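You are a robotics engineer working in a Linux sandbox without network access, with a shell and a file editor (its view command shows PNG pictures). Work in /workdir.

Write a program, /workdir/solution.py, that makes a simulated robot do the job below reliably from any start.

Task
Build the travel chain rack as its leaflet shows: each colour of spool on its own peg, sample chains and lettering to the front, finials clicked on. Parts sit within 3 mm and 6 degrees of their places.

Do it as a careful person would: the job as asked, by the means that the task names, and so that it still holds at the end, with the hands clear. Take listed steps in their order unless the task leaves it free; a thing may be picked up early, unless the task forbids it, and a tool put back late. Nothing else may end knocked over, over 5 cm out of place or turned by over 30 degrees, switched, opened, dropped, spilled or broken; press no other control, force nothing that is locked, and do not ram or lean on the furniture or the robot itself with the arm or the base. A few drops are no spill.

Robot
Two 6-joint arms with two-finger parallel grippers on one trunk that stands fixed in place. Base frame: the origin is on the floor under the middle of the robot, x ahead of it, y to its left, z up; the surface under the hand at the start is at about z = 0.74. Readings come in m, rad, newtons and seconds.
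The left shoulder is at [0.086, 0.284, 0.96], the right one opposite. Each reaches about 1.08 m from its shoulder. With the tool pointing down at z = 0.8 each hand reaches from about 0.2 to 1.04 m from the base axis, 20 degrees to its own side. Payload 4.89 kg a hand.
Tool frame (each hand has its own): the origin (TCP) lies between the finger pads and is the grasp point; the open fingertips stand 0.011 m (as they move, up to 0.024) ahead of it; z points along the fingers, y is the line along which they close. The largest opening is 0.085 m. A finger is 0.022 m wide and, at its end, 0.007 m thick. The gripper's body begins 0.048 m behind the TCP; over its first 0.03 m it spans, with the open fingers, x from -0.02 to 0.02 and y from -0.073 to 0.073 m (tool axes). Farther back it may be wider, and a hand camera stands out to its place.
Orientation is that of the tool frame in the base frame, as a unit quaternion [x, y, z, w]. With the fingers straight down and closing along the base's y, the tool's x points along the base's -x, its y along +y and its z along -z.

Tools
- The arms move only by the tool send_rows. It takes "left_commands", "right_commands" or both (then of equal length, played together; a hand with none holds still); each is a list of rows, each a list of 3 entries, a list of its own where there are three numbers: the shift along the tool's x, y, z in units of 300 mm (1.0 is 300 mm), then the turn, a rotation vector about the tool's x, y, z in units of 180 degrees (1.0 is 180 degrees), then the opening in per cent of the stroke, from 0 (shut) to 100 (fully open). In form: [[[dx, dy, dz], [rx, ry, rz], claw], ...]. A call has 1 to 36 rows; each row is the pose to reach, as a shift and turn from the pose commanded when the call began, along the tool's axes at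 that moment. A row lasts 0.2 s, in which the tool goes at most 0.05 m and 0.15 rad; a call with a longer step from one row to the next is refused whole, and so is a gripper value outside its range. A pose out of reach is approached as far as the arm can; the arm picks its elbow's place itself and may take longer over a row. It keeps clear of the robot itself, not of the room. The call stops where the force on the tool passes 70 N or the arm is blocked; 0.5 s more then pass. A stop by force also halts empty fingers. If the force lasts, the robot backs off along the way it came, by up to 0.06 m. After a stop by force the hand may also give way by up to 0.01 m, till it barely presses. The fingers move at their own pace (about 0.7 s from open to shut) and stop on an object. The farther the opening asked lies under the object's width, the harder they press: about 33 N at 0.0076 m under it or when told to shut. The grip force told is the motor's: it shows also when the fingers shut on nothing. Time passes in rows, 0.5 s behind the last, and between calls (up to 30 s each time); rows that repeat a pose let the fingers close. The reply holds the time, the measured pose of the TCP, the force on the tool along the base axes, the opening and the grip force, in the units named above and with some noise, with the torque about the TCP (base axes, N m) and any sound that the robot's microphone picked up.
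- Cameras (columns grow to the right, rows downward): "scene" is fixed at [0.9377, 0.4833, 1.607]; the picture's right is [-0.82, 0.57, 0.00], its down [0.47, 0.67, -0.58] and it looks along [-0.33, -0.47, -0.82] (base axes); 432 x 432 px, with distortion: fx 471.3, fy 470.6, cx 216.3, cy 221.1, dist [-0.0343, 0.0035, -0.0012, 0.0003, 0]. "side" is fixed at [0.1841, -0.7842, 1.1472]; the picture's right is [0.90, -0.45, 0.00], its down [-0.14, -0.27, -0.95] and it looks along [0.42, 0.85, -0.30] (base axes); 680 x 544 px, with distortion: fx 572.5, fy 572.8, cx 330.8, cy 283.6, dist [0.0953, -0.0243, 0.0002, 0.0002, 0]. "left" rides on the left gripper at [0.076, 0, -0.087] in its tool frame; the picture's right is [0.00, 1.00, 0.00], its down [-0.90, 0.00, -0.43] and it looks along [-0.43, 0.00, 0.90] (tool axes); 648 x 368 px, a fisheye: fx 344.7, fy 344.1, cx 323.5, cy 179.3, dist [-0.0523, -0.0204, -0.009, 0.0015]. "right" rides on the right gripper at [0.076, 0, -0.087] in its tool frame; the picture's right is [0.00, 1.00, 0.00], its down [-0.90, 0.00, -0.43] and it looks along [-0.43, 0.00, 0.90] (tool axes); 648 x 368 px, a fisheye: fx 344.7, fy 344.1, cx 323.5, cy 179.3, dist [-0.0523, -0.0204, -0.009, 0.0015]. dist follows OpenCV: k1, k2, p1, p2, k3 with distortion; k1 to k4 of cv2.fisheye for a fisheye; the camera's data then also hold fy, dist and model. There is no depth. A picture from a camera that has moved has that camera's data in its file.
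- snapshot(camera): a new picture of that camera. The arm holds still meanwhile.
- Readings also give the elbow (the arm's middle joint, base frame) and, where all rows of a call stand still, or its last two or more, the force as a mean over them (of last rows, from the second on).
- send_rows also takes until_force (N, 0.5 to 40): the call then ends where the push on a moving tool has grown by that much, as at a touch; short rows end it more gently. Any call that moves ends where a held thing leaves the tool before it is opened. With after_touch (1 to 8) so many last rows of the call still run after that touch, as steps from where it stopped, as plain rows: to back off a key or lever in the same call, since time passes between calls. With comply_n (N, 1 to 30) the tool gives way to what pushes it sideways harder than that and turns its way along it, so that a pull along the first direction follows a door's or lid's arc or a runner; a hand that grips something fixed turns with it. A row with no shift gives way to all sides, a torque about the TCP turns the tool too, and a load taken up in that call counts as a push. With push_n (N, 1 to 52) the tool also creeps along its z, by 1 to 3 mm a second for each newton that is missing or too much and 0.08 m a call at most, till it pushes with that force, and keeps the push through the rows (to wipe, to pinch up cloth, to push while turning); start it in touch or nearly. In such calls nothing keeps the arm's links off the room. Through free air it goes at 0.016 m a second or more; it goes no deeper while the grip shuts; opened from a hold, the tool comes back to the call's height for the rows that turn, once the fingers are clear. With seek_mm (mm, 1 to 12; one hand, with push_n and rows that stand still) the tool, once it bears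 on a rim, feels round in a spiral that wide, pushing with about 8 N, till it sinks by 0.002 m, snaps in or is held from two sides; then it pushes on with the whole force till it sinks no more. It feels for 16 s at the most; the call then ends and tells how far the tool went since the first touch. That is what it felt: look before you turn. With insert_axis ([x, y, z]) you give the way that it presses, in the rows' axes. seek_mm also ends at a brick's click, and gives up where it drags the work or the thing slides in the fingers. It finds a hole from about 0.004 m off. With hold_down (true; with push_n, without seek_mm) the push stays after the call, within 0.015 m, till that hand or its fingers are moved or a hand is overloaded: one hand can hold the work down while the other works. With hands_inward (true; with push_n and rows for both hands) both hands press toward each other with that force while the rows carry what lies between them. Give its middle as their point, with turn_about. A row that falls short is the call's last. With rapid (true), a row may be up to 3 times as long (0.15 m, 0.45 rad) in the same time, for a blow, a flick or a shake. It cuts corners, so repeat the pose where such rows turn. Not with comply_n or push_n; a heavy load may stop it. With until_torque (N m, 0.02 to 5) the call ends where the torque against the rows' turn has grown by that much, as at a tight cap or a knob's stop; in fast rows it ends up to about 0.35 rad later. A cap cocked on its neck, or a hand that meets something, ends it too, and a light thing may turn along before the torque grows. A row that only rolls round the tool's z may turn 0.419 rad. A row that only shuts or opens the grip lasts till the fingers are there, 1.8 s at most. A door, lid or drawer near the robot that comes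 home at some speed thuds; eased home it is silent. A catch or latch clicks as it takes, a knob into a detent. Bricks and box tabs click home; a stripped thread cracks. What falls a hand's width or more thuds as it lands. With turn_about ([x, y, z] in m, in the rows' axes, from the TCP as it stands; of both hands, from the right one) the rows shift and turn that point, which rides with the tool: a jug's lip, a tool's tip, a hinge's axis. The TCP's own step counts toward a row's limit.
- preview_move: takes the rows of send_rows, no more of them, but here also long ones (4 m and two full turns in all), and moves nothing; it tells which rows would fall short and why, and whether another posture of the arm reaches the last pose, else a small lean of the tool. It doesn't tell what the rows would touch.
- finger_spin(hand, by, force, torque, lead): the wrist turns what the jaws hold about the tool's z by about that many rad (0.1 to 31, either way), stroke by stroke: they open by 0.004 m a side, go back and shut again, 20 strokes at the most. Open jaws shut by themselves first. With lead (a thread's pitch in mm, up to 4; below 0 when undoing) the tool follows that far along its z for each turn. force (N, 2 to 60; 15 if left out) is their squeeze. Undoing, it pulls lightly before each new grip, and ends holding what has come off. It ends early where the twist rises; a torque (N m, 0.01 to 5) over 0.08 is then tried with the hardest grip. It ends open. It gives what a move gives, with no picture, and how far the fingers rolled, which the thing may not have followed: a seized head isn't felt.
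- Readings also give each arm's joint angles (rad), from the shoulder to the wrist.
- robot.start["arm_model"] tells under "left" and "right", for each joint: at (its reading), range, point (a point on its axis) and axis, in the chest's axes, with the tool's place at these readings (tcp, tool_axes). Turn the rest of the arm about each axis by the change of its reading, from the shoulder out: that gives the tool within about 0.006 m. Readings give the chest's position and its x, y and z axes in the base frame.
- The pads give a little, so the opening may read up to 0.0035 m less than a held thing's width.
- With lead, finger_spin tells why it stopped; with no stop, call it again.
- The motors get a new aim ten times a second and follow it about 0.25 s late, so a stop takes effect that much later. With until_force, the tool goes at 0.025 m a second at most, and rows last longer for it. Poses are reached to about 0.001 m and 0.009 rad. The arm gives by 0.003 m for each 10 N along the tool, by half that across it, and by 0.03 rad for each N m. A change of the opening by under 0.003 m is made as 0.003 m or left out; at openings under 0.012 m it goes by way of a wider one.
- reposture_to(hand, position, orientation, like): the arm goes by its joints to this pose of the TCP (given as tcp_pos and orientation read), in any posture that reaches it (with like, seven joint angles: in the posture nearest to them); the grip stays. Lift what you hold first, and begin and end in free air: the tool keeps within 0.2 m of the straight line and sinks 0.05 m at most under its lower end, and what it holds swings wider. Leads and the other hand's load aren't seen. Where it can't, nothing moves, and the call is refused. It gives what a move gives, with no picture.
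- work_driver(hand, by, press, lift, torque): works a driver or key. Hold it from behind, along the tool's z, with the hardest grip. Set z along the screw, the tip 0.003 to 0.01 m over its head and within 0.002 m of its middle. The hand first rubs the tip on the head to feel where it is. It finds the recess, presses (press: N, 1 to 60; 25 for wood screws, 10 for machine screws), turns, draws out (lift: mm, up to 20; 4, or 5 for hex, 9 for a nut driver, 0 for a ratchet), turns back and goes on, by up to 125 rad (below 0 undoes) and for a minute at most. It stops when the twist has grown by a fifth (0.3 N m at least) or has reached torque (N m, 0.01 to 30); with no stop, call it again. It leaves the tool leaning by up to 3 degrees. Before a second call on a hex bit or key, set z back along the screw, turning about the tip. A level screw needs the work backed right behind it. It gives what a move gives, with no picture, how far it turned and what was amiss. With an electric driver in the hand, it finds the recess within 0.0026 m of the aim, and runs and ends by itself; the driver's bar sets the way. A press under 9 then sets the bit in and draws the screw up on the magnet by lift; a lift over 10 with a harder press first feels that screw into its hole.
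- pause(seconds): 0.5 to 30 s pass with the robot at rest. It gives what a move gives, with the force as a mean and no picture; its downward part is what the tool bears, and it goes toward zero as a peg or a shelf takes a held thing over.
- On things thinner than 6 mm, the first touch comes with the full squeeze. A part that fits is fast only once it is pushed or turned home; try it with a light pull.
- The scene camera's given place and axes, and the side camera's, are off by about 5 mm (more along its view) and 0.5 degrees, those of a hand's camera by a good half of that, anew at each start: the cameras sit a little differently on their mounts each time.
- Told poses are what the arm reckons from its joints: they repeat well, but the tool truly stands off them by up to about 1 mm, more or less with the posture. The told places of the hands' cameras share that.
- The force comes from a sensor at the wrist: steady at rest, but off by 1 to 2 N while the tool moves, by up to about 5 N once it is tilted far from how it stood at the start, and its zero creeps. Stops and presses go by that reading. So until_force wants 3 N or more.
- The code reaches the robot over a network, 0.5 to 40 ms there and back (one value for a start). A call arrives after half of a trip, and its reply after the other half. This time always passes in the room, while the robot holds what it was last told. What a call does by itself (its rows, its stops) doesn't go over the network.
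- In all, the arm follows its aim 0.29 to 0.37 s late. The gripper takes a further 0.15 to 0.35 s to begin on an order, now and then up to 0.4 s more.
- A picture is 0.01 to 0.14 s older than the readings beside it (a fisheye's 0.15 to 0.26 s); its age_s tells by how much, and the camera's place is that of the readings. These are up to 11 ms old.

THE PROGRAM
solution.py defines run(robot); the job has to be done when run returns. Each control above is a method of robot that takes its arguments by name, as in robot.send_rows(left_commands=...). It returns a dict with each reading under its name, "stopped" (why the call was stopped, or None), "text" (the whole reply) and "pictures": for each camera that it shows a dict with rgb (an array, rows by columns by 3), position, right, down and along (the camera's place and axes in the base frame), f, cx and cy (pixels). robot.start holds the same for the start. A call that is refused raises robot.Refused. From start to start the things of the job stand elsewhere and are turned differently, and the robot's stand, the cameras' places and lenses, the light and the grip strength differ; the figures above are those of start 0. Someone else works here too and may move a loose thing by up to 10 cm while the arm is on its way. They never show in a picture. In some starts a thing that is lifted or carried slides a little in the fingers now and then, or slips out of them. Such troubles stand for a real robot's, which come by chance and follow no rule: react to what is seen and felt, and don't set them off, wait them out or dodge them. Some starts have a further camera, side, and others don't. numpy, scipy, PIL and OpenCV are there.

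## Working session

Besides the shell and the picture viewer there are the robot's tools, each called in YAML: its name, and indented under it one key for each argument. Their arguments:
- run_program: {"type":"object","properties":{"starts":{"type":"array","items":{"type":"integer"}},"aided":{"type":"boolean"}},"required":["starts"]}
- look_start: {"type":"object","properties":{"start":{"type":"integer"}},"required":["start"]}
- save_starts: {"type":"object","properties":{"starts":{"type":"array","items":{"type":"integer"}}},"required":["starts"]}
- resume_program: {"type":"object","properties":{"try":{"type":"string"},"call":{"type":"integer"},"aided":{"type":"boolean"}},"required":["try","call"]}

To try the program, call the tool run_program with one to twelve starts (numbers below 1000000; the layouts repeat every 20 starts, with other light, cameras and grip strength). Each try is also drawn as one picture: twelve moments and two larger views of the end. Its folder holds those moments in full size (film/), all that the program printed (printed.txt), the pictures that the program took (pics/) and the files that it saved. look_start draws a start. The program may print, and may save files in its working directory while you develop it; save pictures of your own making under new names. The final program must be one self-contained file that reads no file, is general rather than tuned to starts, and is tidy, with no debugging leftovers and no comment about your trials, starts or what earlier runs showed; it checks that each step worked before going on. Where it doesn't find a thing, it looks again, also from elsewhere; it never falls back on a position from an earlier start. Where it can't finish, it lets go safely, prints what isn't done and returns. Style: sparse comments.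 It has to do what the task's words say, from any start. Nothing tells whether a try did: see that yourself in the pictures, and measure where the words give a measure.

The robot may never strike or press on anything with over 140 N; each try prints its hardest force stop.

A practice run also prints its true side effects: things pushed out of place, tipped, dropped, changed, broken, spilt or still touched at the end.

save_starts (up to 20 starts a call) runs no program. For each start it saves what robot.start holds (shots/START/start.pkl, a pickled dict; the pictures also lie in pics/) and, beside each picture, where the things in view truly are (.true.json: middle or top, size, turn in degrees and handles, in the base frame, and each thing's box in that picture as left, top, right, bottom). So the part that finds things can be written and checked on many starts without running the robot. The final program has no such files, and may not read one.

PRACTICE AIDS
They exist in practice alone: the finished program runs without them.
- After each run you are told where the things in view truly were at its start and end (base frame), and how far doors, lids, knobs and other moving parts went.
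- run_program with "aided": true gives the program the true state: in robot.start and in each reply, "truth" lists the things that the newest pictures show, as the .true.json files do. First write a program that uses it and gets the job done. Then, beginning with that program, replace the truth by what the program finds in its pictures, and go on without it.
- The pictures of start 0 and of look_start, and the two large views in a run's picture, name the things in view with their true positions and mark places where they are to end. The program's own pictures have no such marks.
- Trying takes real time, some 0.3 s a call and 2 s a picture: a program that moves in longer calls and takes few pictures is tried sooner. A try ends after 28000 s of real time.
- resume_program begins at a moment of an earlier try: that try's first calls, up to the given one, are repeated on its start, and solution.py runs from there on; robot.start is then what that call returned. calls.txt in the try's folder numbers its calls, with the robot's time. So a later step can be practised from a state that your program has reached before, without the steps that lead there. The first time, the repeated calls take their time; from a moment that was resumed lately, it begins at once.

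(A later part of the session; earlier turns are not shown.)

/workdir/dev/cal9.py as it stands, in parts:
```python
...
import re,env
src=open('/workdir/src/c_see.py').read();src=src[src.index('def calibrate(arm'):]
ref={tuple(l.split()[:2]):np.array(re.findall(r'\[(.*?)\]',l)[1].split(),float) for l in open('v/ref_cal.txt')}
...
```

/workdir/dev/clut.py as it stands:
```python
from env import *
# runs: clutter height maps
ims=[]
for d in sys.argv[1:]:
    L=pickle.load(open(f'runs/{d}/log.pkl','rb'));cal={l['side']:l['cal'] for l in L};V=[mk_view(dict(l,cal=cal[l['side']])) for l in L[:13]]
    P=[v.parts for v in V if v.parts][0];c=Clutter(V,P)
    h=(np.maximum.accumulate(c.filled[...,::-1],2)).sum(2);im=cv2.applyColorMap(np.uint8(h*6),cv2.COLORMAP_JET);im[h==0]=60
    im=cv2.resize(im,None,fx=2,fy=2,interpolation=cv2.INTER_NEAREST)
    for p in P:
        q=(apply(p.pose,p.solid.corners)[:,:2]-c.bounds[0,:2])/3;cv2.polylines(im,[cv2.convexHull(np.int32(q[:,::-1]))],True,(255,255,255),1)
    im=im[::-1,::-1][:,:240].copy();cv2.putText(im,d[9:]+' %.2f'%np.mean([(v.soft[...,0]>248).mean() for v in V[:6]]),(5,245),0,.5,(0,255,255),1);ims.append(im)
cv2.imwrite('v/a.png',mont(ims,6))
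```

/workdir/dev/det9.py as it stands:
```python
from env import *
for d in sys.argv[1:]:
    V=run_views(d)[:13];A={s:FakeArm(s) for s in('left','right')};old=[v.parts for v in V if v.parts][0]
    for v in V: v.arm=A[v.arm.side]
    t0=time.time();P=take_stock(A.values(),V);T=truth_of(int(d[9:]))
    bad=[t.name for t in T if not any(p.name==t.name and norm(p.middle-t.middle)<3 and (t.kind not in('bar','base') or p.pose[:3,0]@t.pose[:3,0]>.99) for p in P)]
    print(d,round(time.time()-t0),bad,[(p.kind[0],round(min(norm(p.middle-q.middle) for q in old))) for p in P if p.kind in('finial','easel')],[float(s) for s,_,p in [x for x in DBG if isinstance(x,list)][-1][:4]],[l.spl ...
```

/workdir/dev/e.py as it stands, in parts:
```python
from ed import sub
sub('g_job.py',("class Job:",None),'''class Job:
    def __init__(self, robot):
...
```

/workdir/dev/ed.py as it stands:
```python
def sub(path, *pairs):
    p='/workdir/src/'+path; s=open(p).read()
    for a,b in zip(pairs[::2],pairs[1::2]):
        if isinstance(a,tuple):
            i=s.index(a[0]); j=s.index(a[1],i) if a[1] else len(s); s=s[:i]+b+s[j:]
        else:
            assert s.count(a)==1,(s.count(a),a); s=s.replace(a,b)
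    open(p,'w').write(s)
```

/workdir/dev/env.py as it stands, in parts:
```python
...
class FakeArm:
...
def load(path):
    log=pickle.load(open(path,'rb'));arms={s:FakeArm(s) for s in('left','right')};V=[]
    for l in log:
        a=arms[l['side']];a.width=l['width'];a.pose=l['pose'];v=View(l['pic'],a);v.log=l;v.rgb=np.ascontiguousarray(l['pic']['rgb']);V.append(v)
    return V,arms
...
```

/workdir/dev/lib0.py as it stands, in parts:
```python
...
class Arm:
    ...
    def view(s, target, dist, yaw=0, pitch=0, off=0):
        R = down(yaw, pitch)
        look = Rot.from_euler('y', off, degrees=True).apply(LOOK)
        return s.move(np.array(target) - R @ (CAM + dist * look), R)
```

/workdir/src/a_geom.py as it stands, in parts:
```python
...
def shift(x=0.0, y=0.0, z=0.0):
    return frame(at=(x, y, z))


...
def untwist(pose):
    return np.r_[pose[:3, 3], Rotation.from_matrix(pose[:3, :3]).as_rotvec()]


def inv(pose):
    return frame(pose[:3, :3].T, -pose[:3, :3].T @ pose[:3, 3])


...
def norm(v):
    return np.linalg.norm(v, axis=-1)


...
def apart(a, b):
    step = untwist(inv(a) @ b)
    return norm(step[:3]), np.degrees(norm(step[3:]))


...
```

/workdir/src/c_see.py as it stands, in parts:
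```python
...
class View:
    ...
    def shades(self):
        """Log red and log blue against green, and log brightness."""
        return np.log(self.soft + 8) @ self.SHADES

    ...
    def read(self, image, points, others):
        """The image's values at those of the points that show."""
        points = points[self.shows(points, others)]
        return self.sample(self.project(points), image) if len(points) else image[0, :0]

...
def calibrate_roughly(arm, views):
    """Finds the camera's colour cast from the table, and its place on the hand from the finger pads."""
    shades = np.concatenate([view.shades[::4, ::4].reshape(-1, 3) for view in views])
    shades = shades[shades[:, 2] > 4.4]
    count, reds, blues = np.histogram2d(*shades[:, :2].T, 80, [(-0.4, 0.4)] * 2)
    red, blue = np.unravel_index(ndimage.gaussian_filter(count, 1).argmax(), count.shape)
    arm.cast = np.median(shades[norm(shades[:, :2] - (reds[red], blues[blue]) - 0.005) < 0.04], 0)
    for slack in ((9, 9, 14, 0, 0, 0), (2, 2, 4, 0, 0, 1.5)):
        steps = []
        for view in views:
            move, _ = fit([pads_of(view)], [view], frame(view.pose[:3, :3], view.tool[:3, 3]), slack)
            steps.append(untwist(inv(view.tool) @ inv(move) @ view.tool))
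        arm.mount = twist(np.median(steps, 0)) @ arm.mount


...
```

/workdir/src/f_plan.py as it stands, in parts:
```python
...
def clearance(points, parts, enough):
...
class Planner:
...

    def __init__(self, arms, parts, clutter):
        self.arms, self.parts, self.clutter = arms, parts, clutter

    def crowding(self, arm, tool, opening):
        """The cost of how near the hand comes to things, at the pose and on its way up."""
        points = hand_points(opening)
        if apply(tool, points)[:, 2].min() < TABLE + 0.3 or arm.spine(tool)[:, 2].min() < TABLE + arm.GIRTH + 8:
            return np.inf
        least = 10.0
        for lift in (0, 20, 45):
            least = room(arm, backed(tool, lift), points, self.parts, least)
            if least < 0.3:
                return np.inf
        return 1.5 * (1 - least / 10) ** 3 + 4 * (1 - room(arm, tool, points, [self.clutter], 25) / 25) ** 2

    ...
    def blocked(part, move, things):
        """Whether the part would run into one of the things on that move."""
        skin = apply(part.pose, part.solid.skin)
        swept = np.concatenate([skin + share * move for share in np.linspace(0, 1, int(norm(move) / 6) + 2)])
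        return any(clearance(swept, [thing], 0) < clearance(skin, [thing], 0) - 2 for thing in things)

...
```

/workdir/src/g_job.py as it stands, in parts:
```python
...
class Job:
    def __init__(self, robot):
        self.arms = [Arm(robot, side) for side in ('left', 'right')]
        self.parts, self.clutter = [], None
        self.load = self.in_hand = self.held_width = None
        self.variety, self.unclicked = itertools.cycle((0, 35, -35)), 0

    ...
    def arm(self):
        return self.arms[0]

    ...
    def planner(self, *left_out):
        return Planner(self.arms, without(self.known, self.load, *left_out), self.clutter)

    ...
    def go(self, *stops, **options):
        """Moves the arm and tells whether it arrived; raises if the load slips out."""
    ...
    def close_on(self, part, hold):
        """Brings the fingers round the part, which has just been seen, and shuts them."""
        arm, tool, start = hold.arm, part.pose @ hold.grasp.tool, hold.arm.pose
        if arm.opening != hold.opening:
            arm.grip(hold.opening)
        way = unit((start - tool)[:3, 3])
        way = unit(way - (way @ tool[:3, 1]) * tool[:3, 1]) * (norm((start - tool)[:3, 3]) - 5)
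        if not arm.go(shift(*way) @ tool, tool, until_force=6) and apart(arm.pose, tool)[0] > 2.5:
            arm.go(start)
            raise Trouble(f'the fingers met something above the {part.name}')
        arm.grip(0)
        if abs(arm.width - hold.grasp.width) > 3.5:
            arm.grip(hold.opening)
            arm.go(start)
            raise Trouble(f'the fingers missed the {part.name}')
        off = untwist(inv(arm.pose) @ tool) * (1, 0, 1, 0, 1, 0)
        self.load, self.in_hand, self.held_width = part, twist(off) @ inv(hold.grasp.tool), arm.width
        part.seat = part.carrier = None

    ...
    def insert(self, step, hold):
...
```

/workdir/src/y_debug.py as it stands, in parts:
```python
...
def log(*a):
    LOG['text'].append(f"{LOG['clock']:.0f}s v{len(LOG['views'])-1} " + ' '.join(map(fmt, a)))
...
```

View /workdir/v/a.png

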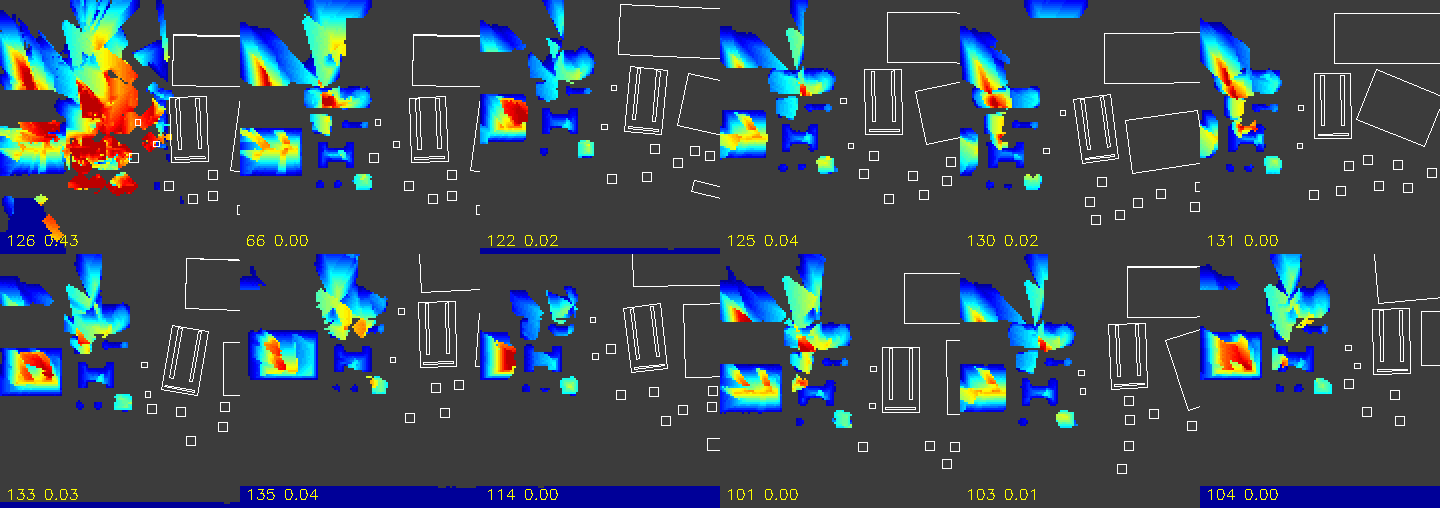

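```bash
cd /workdir && export OMP_NUM_THREADS=1; python - <<'E'
import sys;sys.path.insert(0,'dev')
from ed import sub
sub('c_see.py',"np.concatenate([view.shades[::4, ::4].reshape(-1, 3) for view in views])","np.concatenate([view.shades[view.soft.max(-1) < 248][::15] for view in views])")
s=open('dev/clut.py').read().replace("    P=[v.parts","""    for side in cal:
        S=[v for v in V if v.arm.side==side];a=FakeArm(side);calibrate_roughly(a,S)
        if norm(a.cast-cal[side][2])>.01: print(d,side,a.cast,cal[side][2])
        for v in S: v.arm.cast=a.cast
    P=[v.parts""");open('dev/clut.py','w').write(s)
E
python dev/clut.py 017_start126 017_start{122,125,130,131,133}; python dev/det9.py 017_start126; python - <<'E'
import glob,pickle,cv2,numpy as np
out={}
for f in sorted(glob.glob('/workdir/runs/*/log.pkl')):
    s=int(f.split('start')[1].split('/')[0])
    if s in out: continue
    try: L=pickle.load(open(f,'rb'))[:13]
    except: continue
    r={}
    try:
      for l in L:
        im=l['pic']['rgb'];im=im if im.ndim==3 else cv2.imdecode(im,1);r.setdefault(l['side'],[]).append(np.percentile(im[...,1],70))
    except: continue
    if len(r)==2: out[s]=[int(np.median(v)) for v in r.values()]
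a=sorted((v,s) for s in out for v in out[s]);print(len(a),a[:8],a[len(a)//2],a[-10:])
E
```

```text
017_start126 left [-0.04 -0.08  5.44] [ 0.   -0.    5.57]
017_start126 64 [] [('e', 0), ('f', 0), ('f', 0)] [0.97, 0.94, 0.45, 0.35] ['6.32', '0.60', '-0.89', '-0.78']
140 [(124, 0), (148, 110), (149, 49), (151, 131), (152, 60), (154, 104), (155, 55), (156, 18)] (177, 108) [(207, 4), (207, 40), (208, 21), (212, 38), (213, 126), (216, 10), (217, 137), (219, 17), (233, 17), (253, 126)]
```

View /workdir/v/a.png

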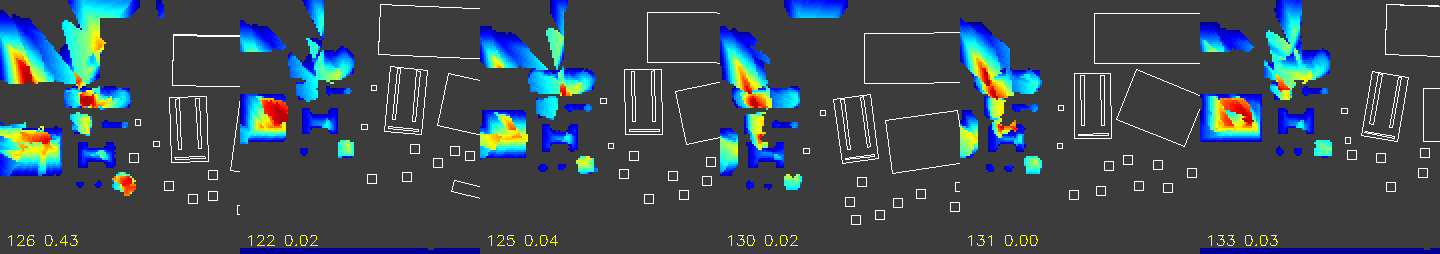

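```bash
cd /workdir && export OMP_NUM_THREADS=1; python - <<'E'
import sys;sys.path.insert(0,'dev')
from ed import sub
sub('f_plan.py',"clearance(swept, [thing], 0) < clearance(skin, [thing], 0) - 2","clearance(swept, [thing], 4) < clearance(skin, [thing], 5) - 2",
'''    def __init__(self, arms, parts, clutter):
        self.arms, self.parts, self.clutter = arms, parts, clutter
''','''    def __init__(self, arms, parts, clutter, failed):
        self.arms, self.parts, self.clutter, self.failed = arms, parts, clutter, failed
''',
"        return 1.5 * (1 - least / 10) ** 3 + 4 *","        repeats = sum(max(np.divide(apart(tool, other), (20, 35))) < 1 for other in self.failed)\n        return repeats + 1.5 * (1 - least / 10) ** 3 + 4 *")
sub('g_job.py',"self.parts, self.clutter = [], None","self.parts, self.clutter, self.failed_grasps = [], None, []",
"*left_out), self.clutter)","*left_out), self.clutter, self.failed_grasps)",
"        if not arm.go(shift(*way) @ tool","        self.failed_grasps.append(tool)\n        if not arm.go(shift(*way) @ tool",
"        off = untwist(inv(arm.pose) @ tool)","        self.failed_grasps.pop()\n        off = untwist(inv(arm.pose) @ tool)")
E
cat > dev/tb.sh <<'E'
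# tb.sh run pattern lines: what led to a trouble
grep -v 'confirm base\|confirm stand\|front ' /workdir/runs/$1/log.txt | grep -B${3:-5} "TROUBLE.*$2" | sed -e 's/-\?0\.00/0/g' -e "s/{'until_force': \([0-9]*\)}/uf\1/" -e "s/{'stopped': 'stopped in //" -e 's/   move [0-9]*//' -e 's/ err \[[^]]*\]//' | cut -d' ' -f2- | cut -c1-${4:-150}
E
sh dev/tb.sh 017_start122 'been moved' 4; sh dev/tb.sh 017_start125 slipped 4;  sh dev/tb.sh 017_start133 slipped 8 | grep -v 'w [3-9][0-9]\.'
```

```text
v115  l 3 [696.3 105.4 1005.4] F [1.5 -0.90 -0.50] w 0  
v115 == plan sign to (0, 66, 196) cost 0.19 left [0 0 38.0] (c0.1 lean 0 open 27 drop 0 roll -90 str 535) (c0.1 lean 0 open 11 drop 0 roll 80 str 679)
v115  l 19 [674.5 232.5 877.1] F [1.2 -0.81 0.07] w 44.80  
v116 confirm sign 1 0.20 [-0.16 5.2 0 0 0 0.93]
v116 TROUBLE the sign has been moved
--
v120 hunted [(0.92, '[674.4 231.9 775.9]', 1), (0.92, '[674.3 231.9 775.8]', 1), (0.92, '[674.3 231.9 776.0]', 1), (0.92, '[674.2 231.8 775.5]', 1)]
v120 == plan sign to (0, 66, 196) cost 0.19 left [0 0 38.0] (c0.1 lean 1 open 27 drop 0 roll -90 str 529) (c0.1 lean 0 open 11 drop 0 roll 80 str 679)
v120  l 9 [672.8 232.0 877.0] F [1.3 -0.91 -0.13] w 44.80  
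v121 confirm sign 1 0.27 [0.03 3.9 -0.08 0 0 0]
v121 TROUBLE the sign has been moved
v71  r 2 [831.7 -241.0 807.5] F [-1.2 -0.70 -0.10] w 36.40 uf6 
v71  r 1 [831.8 -241.0 807.6] F [-1.1 -0.79 -0.25] w 14.00  
v71  r 2 [831.9 -241.0 829.3] F [-0.90 -0.70 -1.6] w 14.00  
v71  r 18 [822.8 -217.0 1022.5] F [-0.70 -0.60 -1.2] w 0  row 6 (right hand): the held thing left the tool; the commanded pose is now the measured one
v71 TROUBLE the bar slipped out
v29 confirm shelf 1 0.95 [-0.78 0.19 0 0 0 0.10]
v29 == plan shelf to (0, 35, 106) cost 1.23 right [-20.0 0 12.8] (c0.4 lean 0 open 42 drop 0 roll 89 str 529) (c0.1 lean 0 open 40 drop 0 roll -74 str
v30 confirm shelf 1 0.99 [0.41 -0.66 0 0 0 -0.03]
v30  r 2 [685.9 -286.5 786.5] F [-0.20 -0.20 -0.40] w 5.90  row 2 (right hand): the held thing left the tool; the commanded pose is now the measured o
v30 TROUBLE the shelf slipped out
--
v97 == plan bar to (0, 4.2, 78) cost 3.26 right [0 0 54.0] (c0.0 lean 0 open 36 drop 0 roll -22 str 739) (c1.3 lean 0 open 20 drop 3 roll 108 str 664)
v98 confirm bar 1 0.98 [-0.30 0.07 0 0 0 0.03]
v98 == SLIDE bar 2.52
v98  r 1 [903.8 -402.0 810.6] F [-0.06 0.08 -0.20] w 14.00  
v98  r 2 [903.5 -401.9 832.9] F [0.10 0.30 -1.0] w 0  row 2 (right hand): the held thing left the tool; the commanded pose is now the measured one'}
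v98 TROUBLE the bar slipped out
--
v102 == plan bar to (0, 4.2, 78) cost 3.26 right [0 0 54.0] (c0.0 lean 0 open 36 drop 0 roll -20 str 741) (c1.3 lean 0 open 20 drop 3 roll 108 str 664
v103 confirm bar 1 1.00 [0.05 0.39 0 0 0 -0.04]
v103  r 1 [906.0 -401.3 807.2] F [-0.14 0.08 -0.13] w 14.00  
v103  r 2 [905.9 -401.5 829.2] F [0.60 0.10 -1.7] w 14.00  
v103  r 24 [723.1 -59.8 978.0] F [0.42 -0.03 -0.46] w 0  row 23 (right hand): the held thing left the tool; the commanded pose is now the measured one
v103 TROUBLE the bar slipped out
```

```bash
cd /workdir && ls && wc -l src/*.py && cat build.sh && ls runs | tail -12
```

```text
bak
build.sh
dev
pics
runs
shots
solution.py
src
start0
v
  221 src/a_geom.py
  110 src/b_parts.py
  245 src/c_see.py
  289 src/d_find.py
  135 src/d_hunt.py
  116 src/e_arm.py
  277 src/f_plan.py
  486 src/g_job.py
   81 src/y_debug.py
 1960 total
#!/bin/sh
cd /workdir
if [ "$1" = final ]; then cat src/[a-x]*.py | grep -v '#D$' > solution.py; else cat src/[a-y]*.py > solution.py; [ -n "$1" ] && echo "$1" >> solution.py; fi
python -c "import ast;ast.parse(open('solution.py').read())"; wc -l solution.py
015_start134
015_start135
015_start137
016_start130
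017_start114
017_start122
017_start125
017_start126
017_start130
017_start131
017_start133
017_start135
```

```bash
cd /workdir && cat src/g_job.py
```

```text
# ---------------------------------------------------------------- the job

# entry is how far above its seat a part first meets what it sits on
Step = namedtuple('Step', 'kind colour seat support entry')
STEPS = [
    *(Step('cheek', None, (x, 0, 8), 'base', 13) for x in (90, -90)),
    *(Step('shelf', None, seat, 'cheek', 13) for seat in ((0, -31, 61), (0, 35, 106))),
    *(Step('spool', c, (x, 35, 116), 'shelf', 26.3) for x, c in zip(PEGS, ('black', 'pink', 'white', 'purple'))),
    *(Step('spool', c, (x, -31, 71), 'shelf', 26.3) for x, c in zip(PEGS, ('red', 'blue', 'yellow', 'green'))),
    *(Step('bar', None, seat, 'cheek', 28) for seat in ((0, 4.2, 78), (0, -61.2, 33))),
    Step('rail', None, (0, 66, 191), 'cheek', 22.6),
    *(Step('finial', None, (x, 66, 205), 'cheek', 8.6) for x in (-90, 90)),
    Step('sign', None, (0, 66, 196), 'rail', 9),
]
# x, y, z, yaw and lean of the tool
LOOKOUTS = {
    'left': [(740, 520, 1070, -90, -15), (680, 380, 1070, -90, 0), (690, 300, 1070, 0, -5), (600, 230, 1060, 50, -5),
             (480, 280, 1050, 0, -15), (540, 480, 1070, -40, -15)],
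    'right': [(700, -200, 1060, 90, 0), (650, -60, 1060, 0, -10), (480, -30, 1050, 0, -15), (430, -270, 1050, 0, -15),
              (600, -330, 1050, 0, -15), (790, -330, 1070, 0, 0), (760, -220, 1070, -90, -10)],
}


class Job:
    def __init__(self, robot):
        self.arms = [Arm(robot, side) for side in ('left', 'right')]
        self.parts, self.clutter, self.failed_grasps = [], None, []
        self.load = self.in_hand = self.held_width = None
        self.variety, self.unclicked = itertools.cycle((0, 35, -35)), 0

    @property
    def arm(self):
        return self.arms[0]

    @property
    def known(self):
        return [part for part in self.parts if not part.lost]

    @property
    def rack(self):
        return [part for part in self.parts if part.seat is not None]

    def of_kind(self, kind):
        return [part for part in self.parts if part.kind == kind]

    def fitting(self, step):
        return [part for part in self.of_kind(step.kind) if part.colour == step.colour]

    def steps_left(self):
        return [step for step in STEPS if not any(part.seat == step.seat for part in self.parts)]

    def planner(self, *left_out):
        return Planner(self.arms, without(self.known, self.load, *left_out), self.clutter, self.failed_grasps)

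    # ---- moving

    def body(self):
        """Points on the hand and on what it holds."""
        points = hand_points(round(max(self.arm.width, self.arm.opening)))
        return np.r_[points, apply(self.in_hand, self.load.solid.skin)] if self.load else points

    def above(self, tool, least):
        tool = backed(tool, least)
        return shift(z=self.planner().lift_needed(tool, self.body(), 15)) @ tool

    def go(self, *stops, **options):
        """Moves the arm and tells whether it arrived; raises if the load slips out."""
        start = self.arm.pose
        arrived = self.arm.go(*stops, **options)
        if self.load and self.arm.width < min(self.held_width - 3, 0.75 * self.held_width):
            part, self.load = self.load, None
            back = (start - self.arm.pose)[:3, 3]
            part.pose, part.lost = shift(*unit(back) * min(70, norm(back))) @ self.arm.pose @ self.in_hand, True
            raise Trouble(f'the {part.name} slipped out')
        return arrived

    def travel(self, goal):
        for _ in range(2):
            if self.go(*self.planner().route(goal, self.body()), rest=3):
                return
        raise Trouble(f"the arm was stopped: {self.arm.reply['stopped']}")

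    def fly(self, goal, rest=0):
        """Takes the empty hand to a high pose, over everything on the table."""
        self.arm.go(self.arm.drawn_in(shift(z=max(0, 1060 - self.arm.pose[2, 3])) @ self.arm.pose), goal, rest=rest)

    def park(self):
        self.fly(tool_down((330, 620 * self.arm.outward, 1100)))

    def use(self, arm):
        if arm is not self.arm:
            self.park()
            self.arms.reverse()

    # ---- looking

    def tour(self):
        views, turned = [], next(self.variety)
        for arm in list(self.arms):
            self.use(arm)
            self.fly(arm.drawn_in(shift(z=max(0, 1060 - arm.pose[2, 3])) @ arm.pose))
            arm.opening = arm.STROKE
            for x, y, z, yaw, lean in LOOKOUTS[arm.side]:
                self.fly(arm.drawn_in(tool_down((x, y, z), yaw + turned, lean)), rest=3)
                views.append(arm.look())
        return views

    def survey(self):
        views = []
        for _ in range(3):
            views += self.tour()
            self.parts = take_stock(self.arms, views)
            log_stock(self.parts)  #D
            if all(sum(part.merit > sure for part in self.of_kind(kind)) == count for kind, count, sure in STOCK):
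                break
        for kind, count, _ in STOCK:
            if len(self.of_kind(kind)) < count:
                raise Trouble(f'a {kind} is not to be seen')
        self.clutter = Clutter(views, self.parts)
        self.of_kind('base')[0].seat = (0, 0, 0)

    def look_around(self, spot):
        self.use(min(self.arms, key=lambda arm: max(norm((spot - arm.root)[:2]), 800)))
        arm, views, turned = self.arm, [], next(self.variety)
        for yaw, lean in ((-80, 15), (0, -15), (0, 20), (80, 15)):
            tool = tool_down(spot, bearing(spot - arm.root) + yaw + turned, lean) @ shift(-25, 0, -220)
            self.travel(self.above(arm.drawn_in(tool), 0))
            views.append(arm.look())
        return views

    def confirm(self, parts, views, slack):
        """Fits the parts as one, and tells whether they are still about where they were."""
        poses = [part.pose for part in parts]
        share = settle(parts, views, slack, self.known)
        log('confirm', parts[0].name, len(parts), share, untwist(inv(poses[0]) @ parts[0].pose) * DEG)  #D
        log_parts(self.known)  #D
        if share < 0.5:
            for part, pose in zip(parts, poses):
                part.pose = pose
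        return share >= 0.5

    def refind(self, part, views, chart, sure):
        """Moves a lost part to where it most likely lies; it stays lost unless that is sure."""
        group = [part] + [other for other in self.parts if other.carrier is part]
        riders = [(rider.kind, inv(part.pose) @ rider.pose) for rider in group[1:]]
        others = without(self.known, *group)
        found = find(part, 1, views, others, chart, rests(part.kind), riders)
        for new, *_ in found:
            new.merit *= self.clutter.discount(new)
        log('refind', part.name, [(s, fmt(p.middle), round(tilt(p.pose))) for s, _, p in DBG[-1][:3]])  #D
        LOG['views'][-1].setdefault('hunts', []).append((part.kind, part.colour, (part.pose, part.origin), len(views), [(p.kind, p.pose, p.colour, p.seat) for p in others]))  #D
        if part.kind in SITES and not (found and found[0][0].merit > 0.85):
            found += [[new] for new in Hunt(part, views, others, self.clutter).find()]
            log('hunted', [(round(float(g[0].merit), 2), fmt(g[0].middle), round(tilt(g[0].pose))) for g in found[:4]])  #D
        best, before = max(found, key=lambda new: new[0].merit, default=None), part.pose
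        if best and best[0].merit > 0.4:
            for member, new in zip(group, best):
                member.pose = new.pose
            part.lost, part.front_known = best[0].merit < sure, bool(riders) or best[0].front_known
            face(part, views, self.known)
            if part.kind == 'sign' and part.pose[:, 0] @ before[:, 0] < 0:
                # a sign falls without spinning round, which tells its head from its foot
                part.pose = part.pose @ shift(z=50) @ turn('y', 180)

    def relocate(self, part):
        """Looks for a part that is not where it was, and for others that may have gone with it."""
        last = part.pose
        for wide, sure in ((False, 0.7), (False, 0.55), (True, 0.8), (False, 0.55)):
            spot = part.middle * (1, 1, 0) + UP * (part.middle[2] if part.seat else TABLE + 20)
            views = self.tour() if wide else self.look_around(spot)
            if part.seat and self.confirm(self.rack if part.kind == 'base' else [part], views, 2):
                part.lost = False
                return
            if part.kind != 'base':
                part.seat = part.carrier = None
            for other in without(self.known, *self.rack):
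                if norm(other.middle - spot) < 220 and other.kind not in ('easel', 'leaflet'):
                    if sum(t.count > 25 for t in traces([other], views, 1, without(self.known, other))) > 1:
                        other.lost = not self.confirm([other], views, 3)
            for other in self.parts:
                if other.lost:
                    self.refind(other, views, Chart() if wide else Chart(spot[:2] - 300, spot[:2] + 300), sure)
            log_parts(self.known)  #D
            if not part.lost:
                return
        part.pose = last
        raise Trouble(f'the {part.name} is not to be seen')

    def check_load(self, views):
        """Finds how the part sits in the fingers."""
        def fitted(sag, slack, bonus):
            pose = shift(z=-sag) @ tool @ self.in_hand
            move, share = fit([part.at(pose)], views, pads, slack)
            return share + bonus, move @ pose

        part, tool = self.load, views[0].tool
        pads = tool @ shift(z=tip_reach(views[0].width) - 8)
        # a cheek is seen edge-on, which tells little of a slide
        doubt, swing = (0.2, 2) if part.kind == 'cheek' and len(views) == 1 else (0.08, 6)
        fits = [fitted(0, (2, 0.3, 0.3, 0.3, 0, 0.5), doubt), fitted(0, (8, 0.3, 8, 0.3, swing, 0.5), 0)]
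        if fits[0][0] < 0.6 + doubt or part.kind == 'cheek':
            fits += [fitted(sag, (3, 0.3, 4, 0.3, swing / 2, 0.5), -0.02) for sag in (10, 16, 22, 28)]
        log('in hand', *[x for s, p in [(fits[0][0] - doubt, fits[0][1]), max(fits[1:], key=lambda f: f[0])] for x in (s, untwist(inv(pads) @ p @ inv(tool @ self.in_hand) @ pads) * DEG)], views[0].width)  #D
        part.pose = max(fits, key=lambda found: found[0])[1]
        self.in_hand = inv(tool) @ part.pose

    # ---- taking and placing

    def close_on(self, part, hold):
        """Brings the fingers round the part, which has just been seen, and shuts them."""
        arm, tool, start = hold.arm, part.pose @ hold.grasp.tool, hold.arm.pose
        if arm.opening != hold.opening:
            arm.grip(hold.opening)
        way = unit((start - tool)[:3, 3])
        way = unit(way - (way @ tool[:3, 1]) * tool[:3, 1]) * (norm((start - tool)[:3, 3]) - 5)
        self.failed_grasps.append(tool)
        if not arm.go(shift(*way) @ tool, tool, until_force=6) and apart(arm.pose, tool)[0] > 2.5:
            arm.go(start)
            raise Trouble(f'the fingers met something above the {part.name}')
        arm.grip(0)
        if abs(arm.width - hold.grasp.width) > 3.5:
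            arm.grip(hold.opening)
            arm.go(start)
            raise Trouble(f'the fingers missed the {part.name}')
        self.failed_grasps.pop()
        off = untwist(inv(arm.pose) @ tool) * (1, 0, 1, 0, 1, 0)
        self.load, self.in_hand, self.held_width = part, twist(off) @ inv(hold.grasp.tool), arm.width
        part.seat = part.carrier = None

    def take(self, part, hold):
        self.use(hold.arm)
        part.pose = hold.pose
        self.arm.opening = max(hold.opening, 45)
        self.travel(self.above(part.pose @ hold.grasp.tool, 45))
        if not self.confirm([part], [self.arm.look()], 5):
            part.lost = True
            raise Trouble(f'the {part.name} has been moved')
        part.origin, part.lost = part.pose, True
        self.close_on(part, hold)
        part.lost = False
        self.go(shift(z=22) @ self.arm.pose, step=12)

    def hand_over(self, hold):
        giver, part, width = self.arm, self.load, self.held_width
        self.travel(hold.pose @ inv(self.in_hand))
        hold.arm.opening = max(hold.opening, 45)
        hold.arm.go(hold.pose @ hold.grasp.tool @ shift(z=-70), rest=3)
        try:
            self.check_load([giver.look(), hold.arm.look()])
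            log_parts(self.known)  #D
            self.close_on(part, hold)
        except Trouble:
            hold.arm.go(tool_down((330, 620 * hold.arm.outward, 1100)))
            raise
        giver.grip(width + 14)
        giver.go(giver.pose @ shift(z=-80), step=20)
        self.use(hold.arm)

    def let_go(self, pose):
        self.load.pose = self.load.origin = pose
        self.arm.grip(self.held_width + EASE)
        self.load = None
        self.go(shift(z=30) @ self.arm.pose, step=15)

    def set_down(self, pose):
        self.travel(self.above(pose @ inv(self.in_hand), 35))
        self.check_load([self.arm.look()])
        tool = pose @ inv(self.in_hand)
        self.go(shift(z=10) @ tool, until_force=5)
        self.go(shift(z=-4) @ tool, step=2, until_force=4)
        self.load.lost = (self.arm.pose - tool)[2, 3] > 3
        self.let_go(pose)

    def draw_aside(self, part, holds):
        self.use(holds[0].arm)
        (start, end), self.arm.opening = [hold.pose @ hold.grasp.tool for hold in holds], 0
        self.travel(self.above(start, 25))
        part.lost = True
        self.go(shift(z=8) @ start, until_force=5)
        if not self.go(shift(z=-6) @ start, step=1.5, until_force=4) and apart(self.arm.pose, start)[0] < 8:
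            self.go(end @ inv(start) @ self.arm.pose, step=3, push_n=3)
            part.pose = holds[1].pose
        self.go(shift(z=25) @ self.arm.pose, step=15)

    def supports(self, step):
        parts = [part for part in self.rack if part.kind == step.support]
        ranges = [norm(np.subtract(part.seat, step.seat)) for part in parts]
        return [part for part, far in zip(parts, ranges) if far < min(ranges) + 1]

    def seat_of(self, step):
        supports = sorted(self.supports(step), key=lambda part: part.seat)
        offsets = [np.subtract(step.seat, part.seat) for part in supports]
        if len(supports) == 1:
            return supports[0].pose @ shift(*offsets[0])
        left, right = (apply(part.pose, offset * (0, 1, 1)) for part, offset in zip(supports, offsets))
        return shift(*(left + right) / 2) @ turn('z', bearing(right - left))

    def aim(self, step, twin):
        """Looks at the load and the rack; gives the tool's pose with the load on its seat."""
        views = [self.arm.look()]
        self.check_load(views)
        if not self.confirm(self.rack, views, 5):
            self.rack[0].lost = True
            raise Trouble('the rack has been moved')
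        for support in self.supports(step):
            self.confirm([support], views, 1)
        return self.seat_of(step) @ twin @ inv(self.in_hand)

    def feel_in(self, step, tool, drop):
        """Lowers the load onto its seat; where it lands on a rim, tries again a little aside."""
        def home(short):
            # after a slide in the fingers, it is the drop from the rim that tells the seat
            below_rim = any(-5 < stop - short - step.entry < 2.5 for stop in stops.values())
            return short < max(drop + 1.5, min(step.entry - 5, 7)) or below_rim

        across = turn('z', bearing(tool[:, 1]) - 90)
        nudges, centre, stops = grid(np.arange(-7, 8), np.arange(-2, 3), [0]) * 1.2, np.zeros(3), {}
        for _ in range(26):
            k = min(stops, key=stops.get, default=None)
            clear = step.entry + 4 + np.clip(stops.get(k, 0), 0, 25)
            if k is None or not home(stops[k]):
                k = min(set(range(len(nudges))) - set(stops), key=lambda n: norm((nudges[n] - centre) * (1, 2.8, 0)))
            aimed = shift(*apply(across, nudges[k])) @ tool
            if stops:
                self.go(shift(z=max(clear - (self.arm.pose - tool)[2, 3], 5)) @ self.arm.pose, step=10)
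            clear = (self.arm.pose - tool)[2, 3]
            self.go(shift(z=clear) @ aimed, shift(z=drop or -2.5) @ aimed, step=1.5, until_force=6)
            short = (self.arm.pose - tool)[2, 3]
            log('inserted', nudges[k], short, inv(across)[:3, :3] @ (self.arm.pose - aimed)[:3, 3], inv(across)[:3, :3] @ self.arm.force)  #D
            if home(short):
                return
            if short < min([step.entry, *stops.values()]) - 0.7:
                centre = nudges[k]
            stops[k] = short
        self.go(shift(z=step.entry + 5) @ self.arm.pose, step=10)
        raise Trouble(f'the {self.load.name} does not go onto its seat')

    def click_on(self, finial):
        hold = self.planner(finial).pressing(finial)
        self.use(hold.arm)
        tool, self.arm.opening = hold.pose @ hold.grasp.tool, 0
        self.travel(self.above(tool, 25))
        for push in (22, 30, 40):
            self.go(shift(z=5) @ tool, until_force=5)
            self.go(shift(z=-0.65 * push) @ tool, step=0.9, until_force=push)
            log('pressed', push, (self.arm.pose - tool)[:3, 3], self.arm.force, self.arm.sounds)  #D
            self.go(shift(z=15) @ self.arm.pose, step=5)
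            if any(word in sound for arm in self.arms for sound in arm.sounds for word in ('snap', 'click')):
                return True
        return False

    def insert(self, step, hold):
        part, twin = self.load, inv(self.seat_of(step)) @ hold.pose
        self.travel(self.above(hold.pose @ inv(self.in_hand), step.entry + 35))
        for arm in self.arms:
            arm.sounds.clear()
        tool = self.aim(step, twin)
        self.go(shift(z=(self.arm.pose - tool)[2, 3] - 5) @ tool, shift(z=step.entry + 5) @ tool, rest=3, until_force=5)
        tool = self.aim(step, twin)
        self.feel_in(step, tool, hold.drop)
        self.let_go(self.seat_of(step))
        part.seat, part.carrier = step.seat, self.rack[0]
        self.travel(self.above(tool, 70))
        if not self.confirm([part], [self.arm.look()], 1.5):
            part.lost = True
            self.relocate(part)
        if not part.seat:
            raise Trouble(f'the {part.name} is not on its seat')
        if part.kind == 'finial' and not self.click_on(part):
            self.unclicked += 1

    # ---- choosing

    def ways(self, steps):
        """Lists of (holds, part, step) that bring one of the steps nearer, the straightest first."""
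        def goals(step):
            return [self.seat_of(step) @ twin for twin in twins(step.kind)]

        def to_seats(method, parts):
            return [(method(self.planner(part), part, goals(step)), part, step) for part in parts for step in steps]

        def to_table(method, parts):
            return [(method(self.planner(part), part, self.planner().clearings(part)), part, None) for part in parts]

        def drawn(parts):
            return [(self.planner(part).drawing(part), part, None) for part in parts]

        alike = self.fitting(steps[0])
        loose = [part for part in alike if part.seat is None]
        # what has fallen against the rack has to go before more is built over it
        loose = [part for part in loose if clearance(apply(part.pose, part.solid.skin), self.rack, 3) < 3] or loose
        yield drawn([part for part in loose if Planner.blocked(part, 150 * UP, self.rack)])
        yield to_seats(Planner.transfer, loose)
        for part in loose:
            for other in without(self.parts, part, *self.rack):
                if other.kind in SITES and other.distance(apply(part.pose, part.solid.core)).min() < 60:
                    if self.planner(part, other).transfer(part, goals(steps[0])):
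                        yield to_table(Planner.transfer, [other])
        if steps[0].kind == 'cheek' and all(tilt(part.pose) < 10 for part in loose):
            yield to_seats(Planner.transfer, [part for part in alike if part.seat])
        yield to_table(Planner.transfer, loose)
        yield to_seats(Planner.handover, loose)
        yield to_table(Planner.handover, loose)
        yield to_table(Planner.rescue, loose)
        yield drawn(loose)
        for part in loose:
            part.lost = True

    def choose(self, steps):
        def cost(holds, part, step):
            # of a pair, the harder one goes first, and leaves a way for the other
            rest = [plan_cost(way[0]) for way in ways if way[1] is not part and way[2] is not step]
            return 0.9 * plan_cost(holds) + min(rest, default=20)

        for ways in self.ways(steps):
            ways = [way for way in ways if way[0]]
            if ways:
                return min(ways, key=lambda way: cost(*way))
        raise Trouble(f'there is no way to take and place the {steps[0].kind}')

    def advance(self):
        """Moves one part: onto its seat or, where that takes more than one go, to a better place."""
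        steps = self.steps_left()
        steps = [step for step in steps if step.kind == steps[0].kind in ('cheek', 'finial')] or steps[:1]
        for part in self.rack[:1] + self.fitting(steps[0]):
            if part.lost:
                self.relocate(part)
            if not part.front_known:
                face(part, self.look_around(part.middle), self.known)
                part.front_known = True
        holds, part, step = self.choose(steps)
        log('== plan', part.name, 'to', step and step.seat, describe(holds))  #D
        if not holds[0].grasp.width:
            self.draw_aside(part, holds)
            return
        self.take(part, holds[0])
        if len(holds) > 2:
            self.hand_over(holds[1])
        if step:
            self.insert(step, holds[-1])
        else:
            self.set_down(holds[-1].pose)

    def unload(self):
        """Stands what the hand still holds on a free piece of the table."""
        part, grasp = self.load, Grasp(0, inv(self.in_hand), self.held_width)
        poses = [pose @ rest for pose in self.planner().clearings(part) for rest in rests(part.kind)]
        self.set_down(min(poses, key=lambda pose: strain(self.arm, pose @ grasp.tool) + tilt(pose) / 90))
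        part.lost = True

    def build(self):
        self.survey()
        tries = Counter()
        while self.steps_left():
            step = self.steps_left()[0]
            tries[step] += 1
            if tries[step] > 12:
                raise Trouble(f'the {step.kind} takes too many tries')
            try:
                if self.load:
                    self.unload()
                self.advance()
            except Trouble as trouble:
                print(f'{trouble}; trying again')
                log('TROUBLE', trouble)  #D

    def withdraw(self):
        if self.load:
            with suppress(Trouble):
                self.unload()
        self.park()


def run(robot):
    job = Job(robot)
    try:
        job.build()
        job.look_around(job.rack[0].middle + 110 * UP)  #D
        log_parts(job.known)  #D
    except (Trouble, robot.Refused) as trouble:
        print(f'stopping: {trouble}')
    job.withdraw()
    for step in job.steps_left():
        print('not done:', *filter(None, (step.colour, step.kind)))
    if job.unclicked:
        print(f'not done: {job.unclicked} of the finials gave no click')
```

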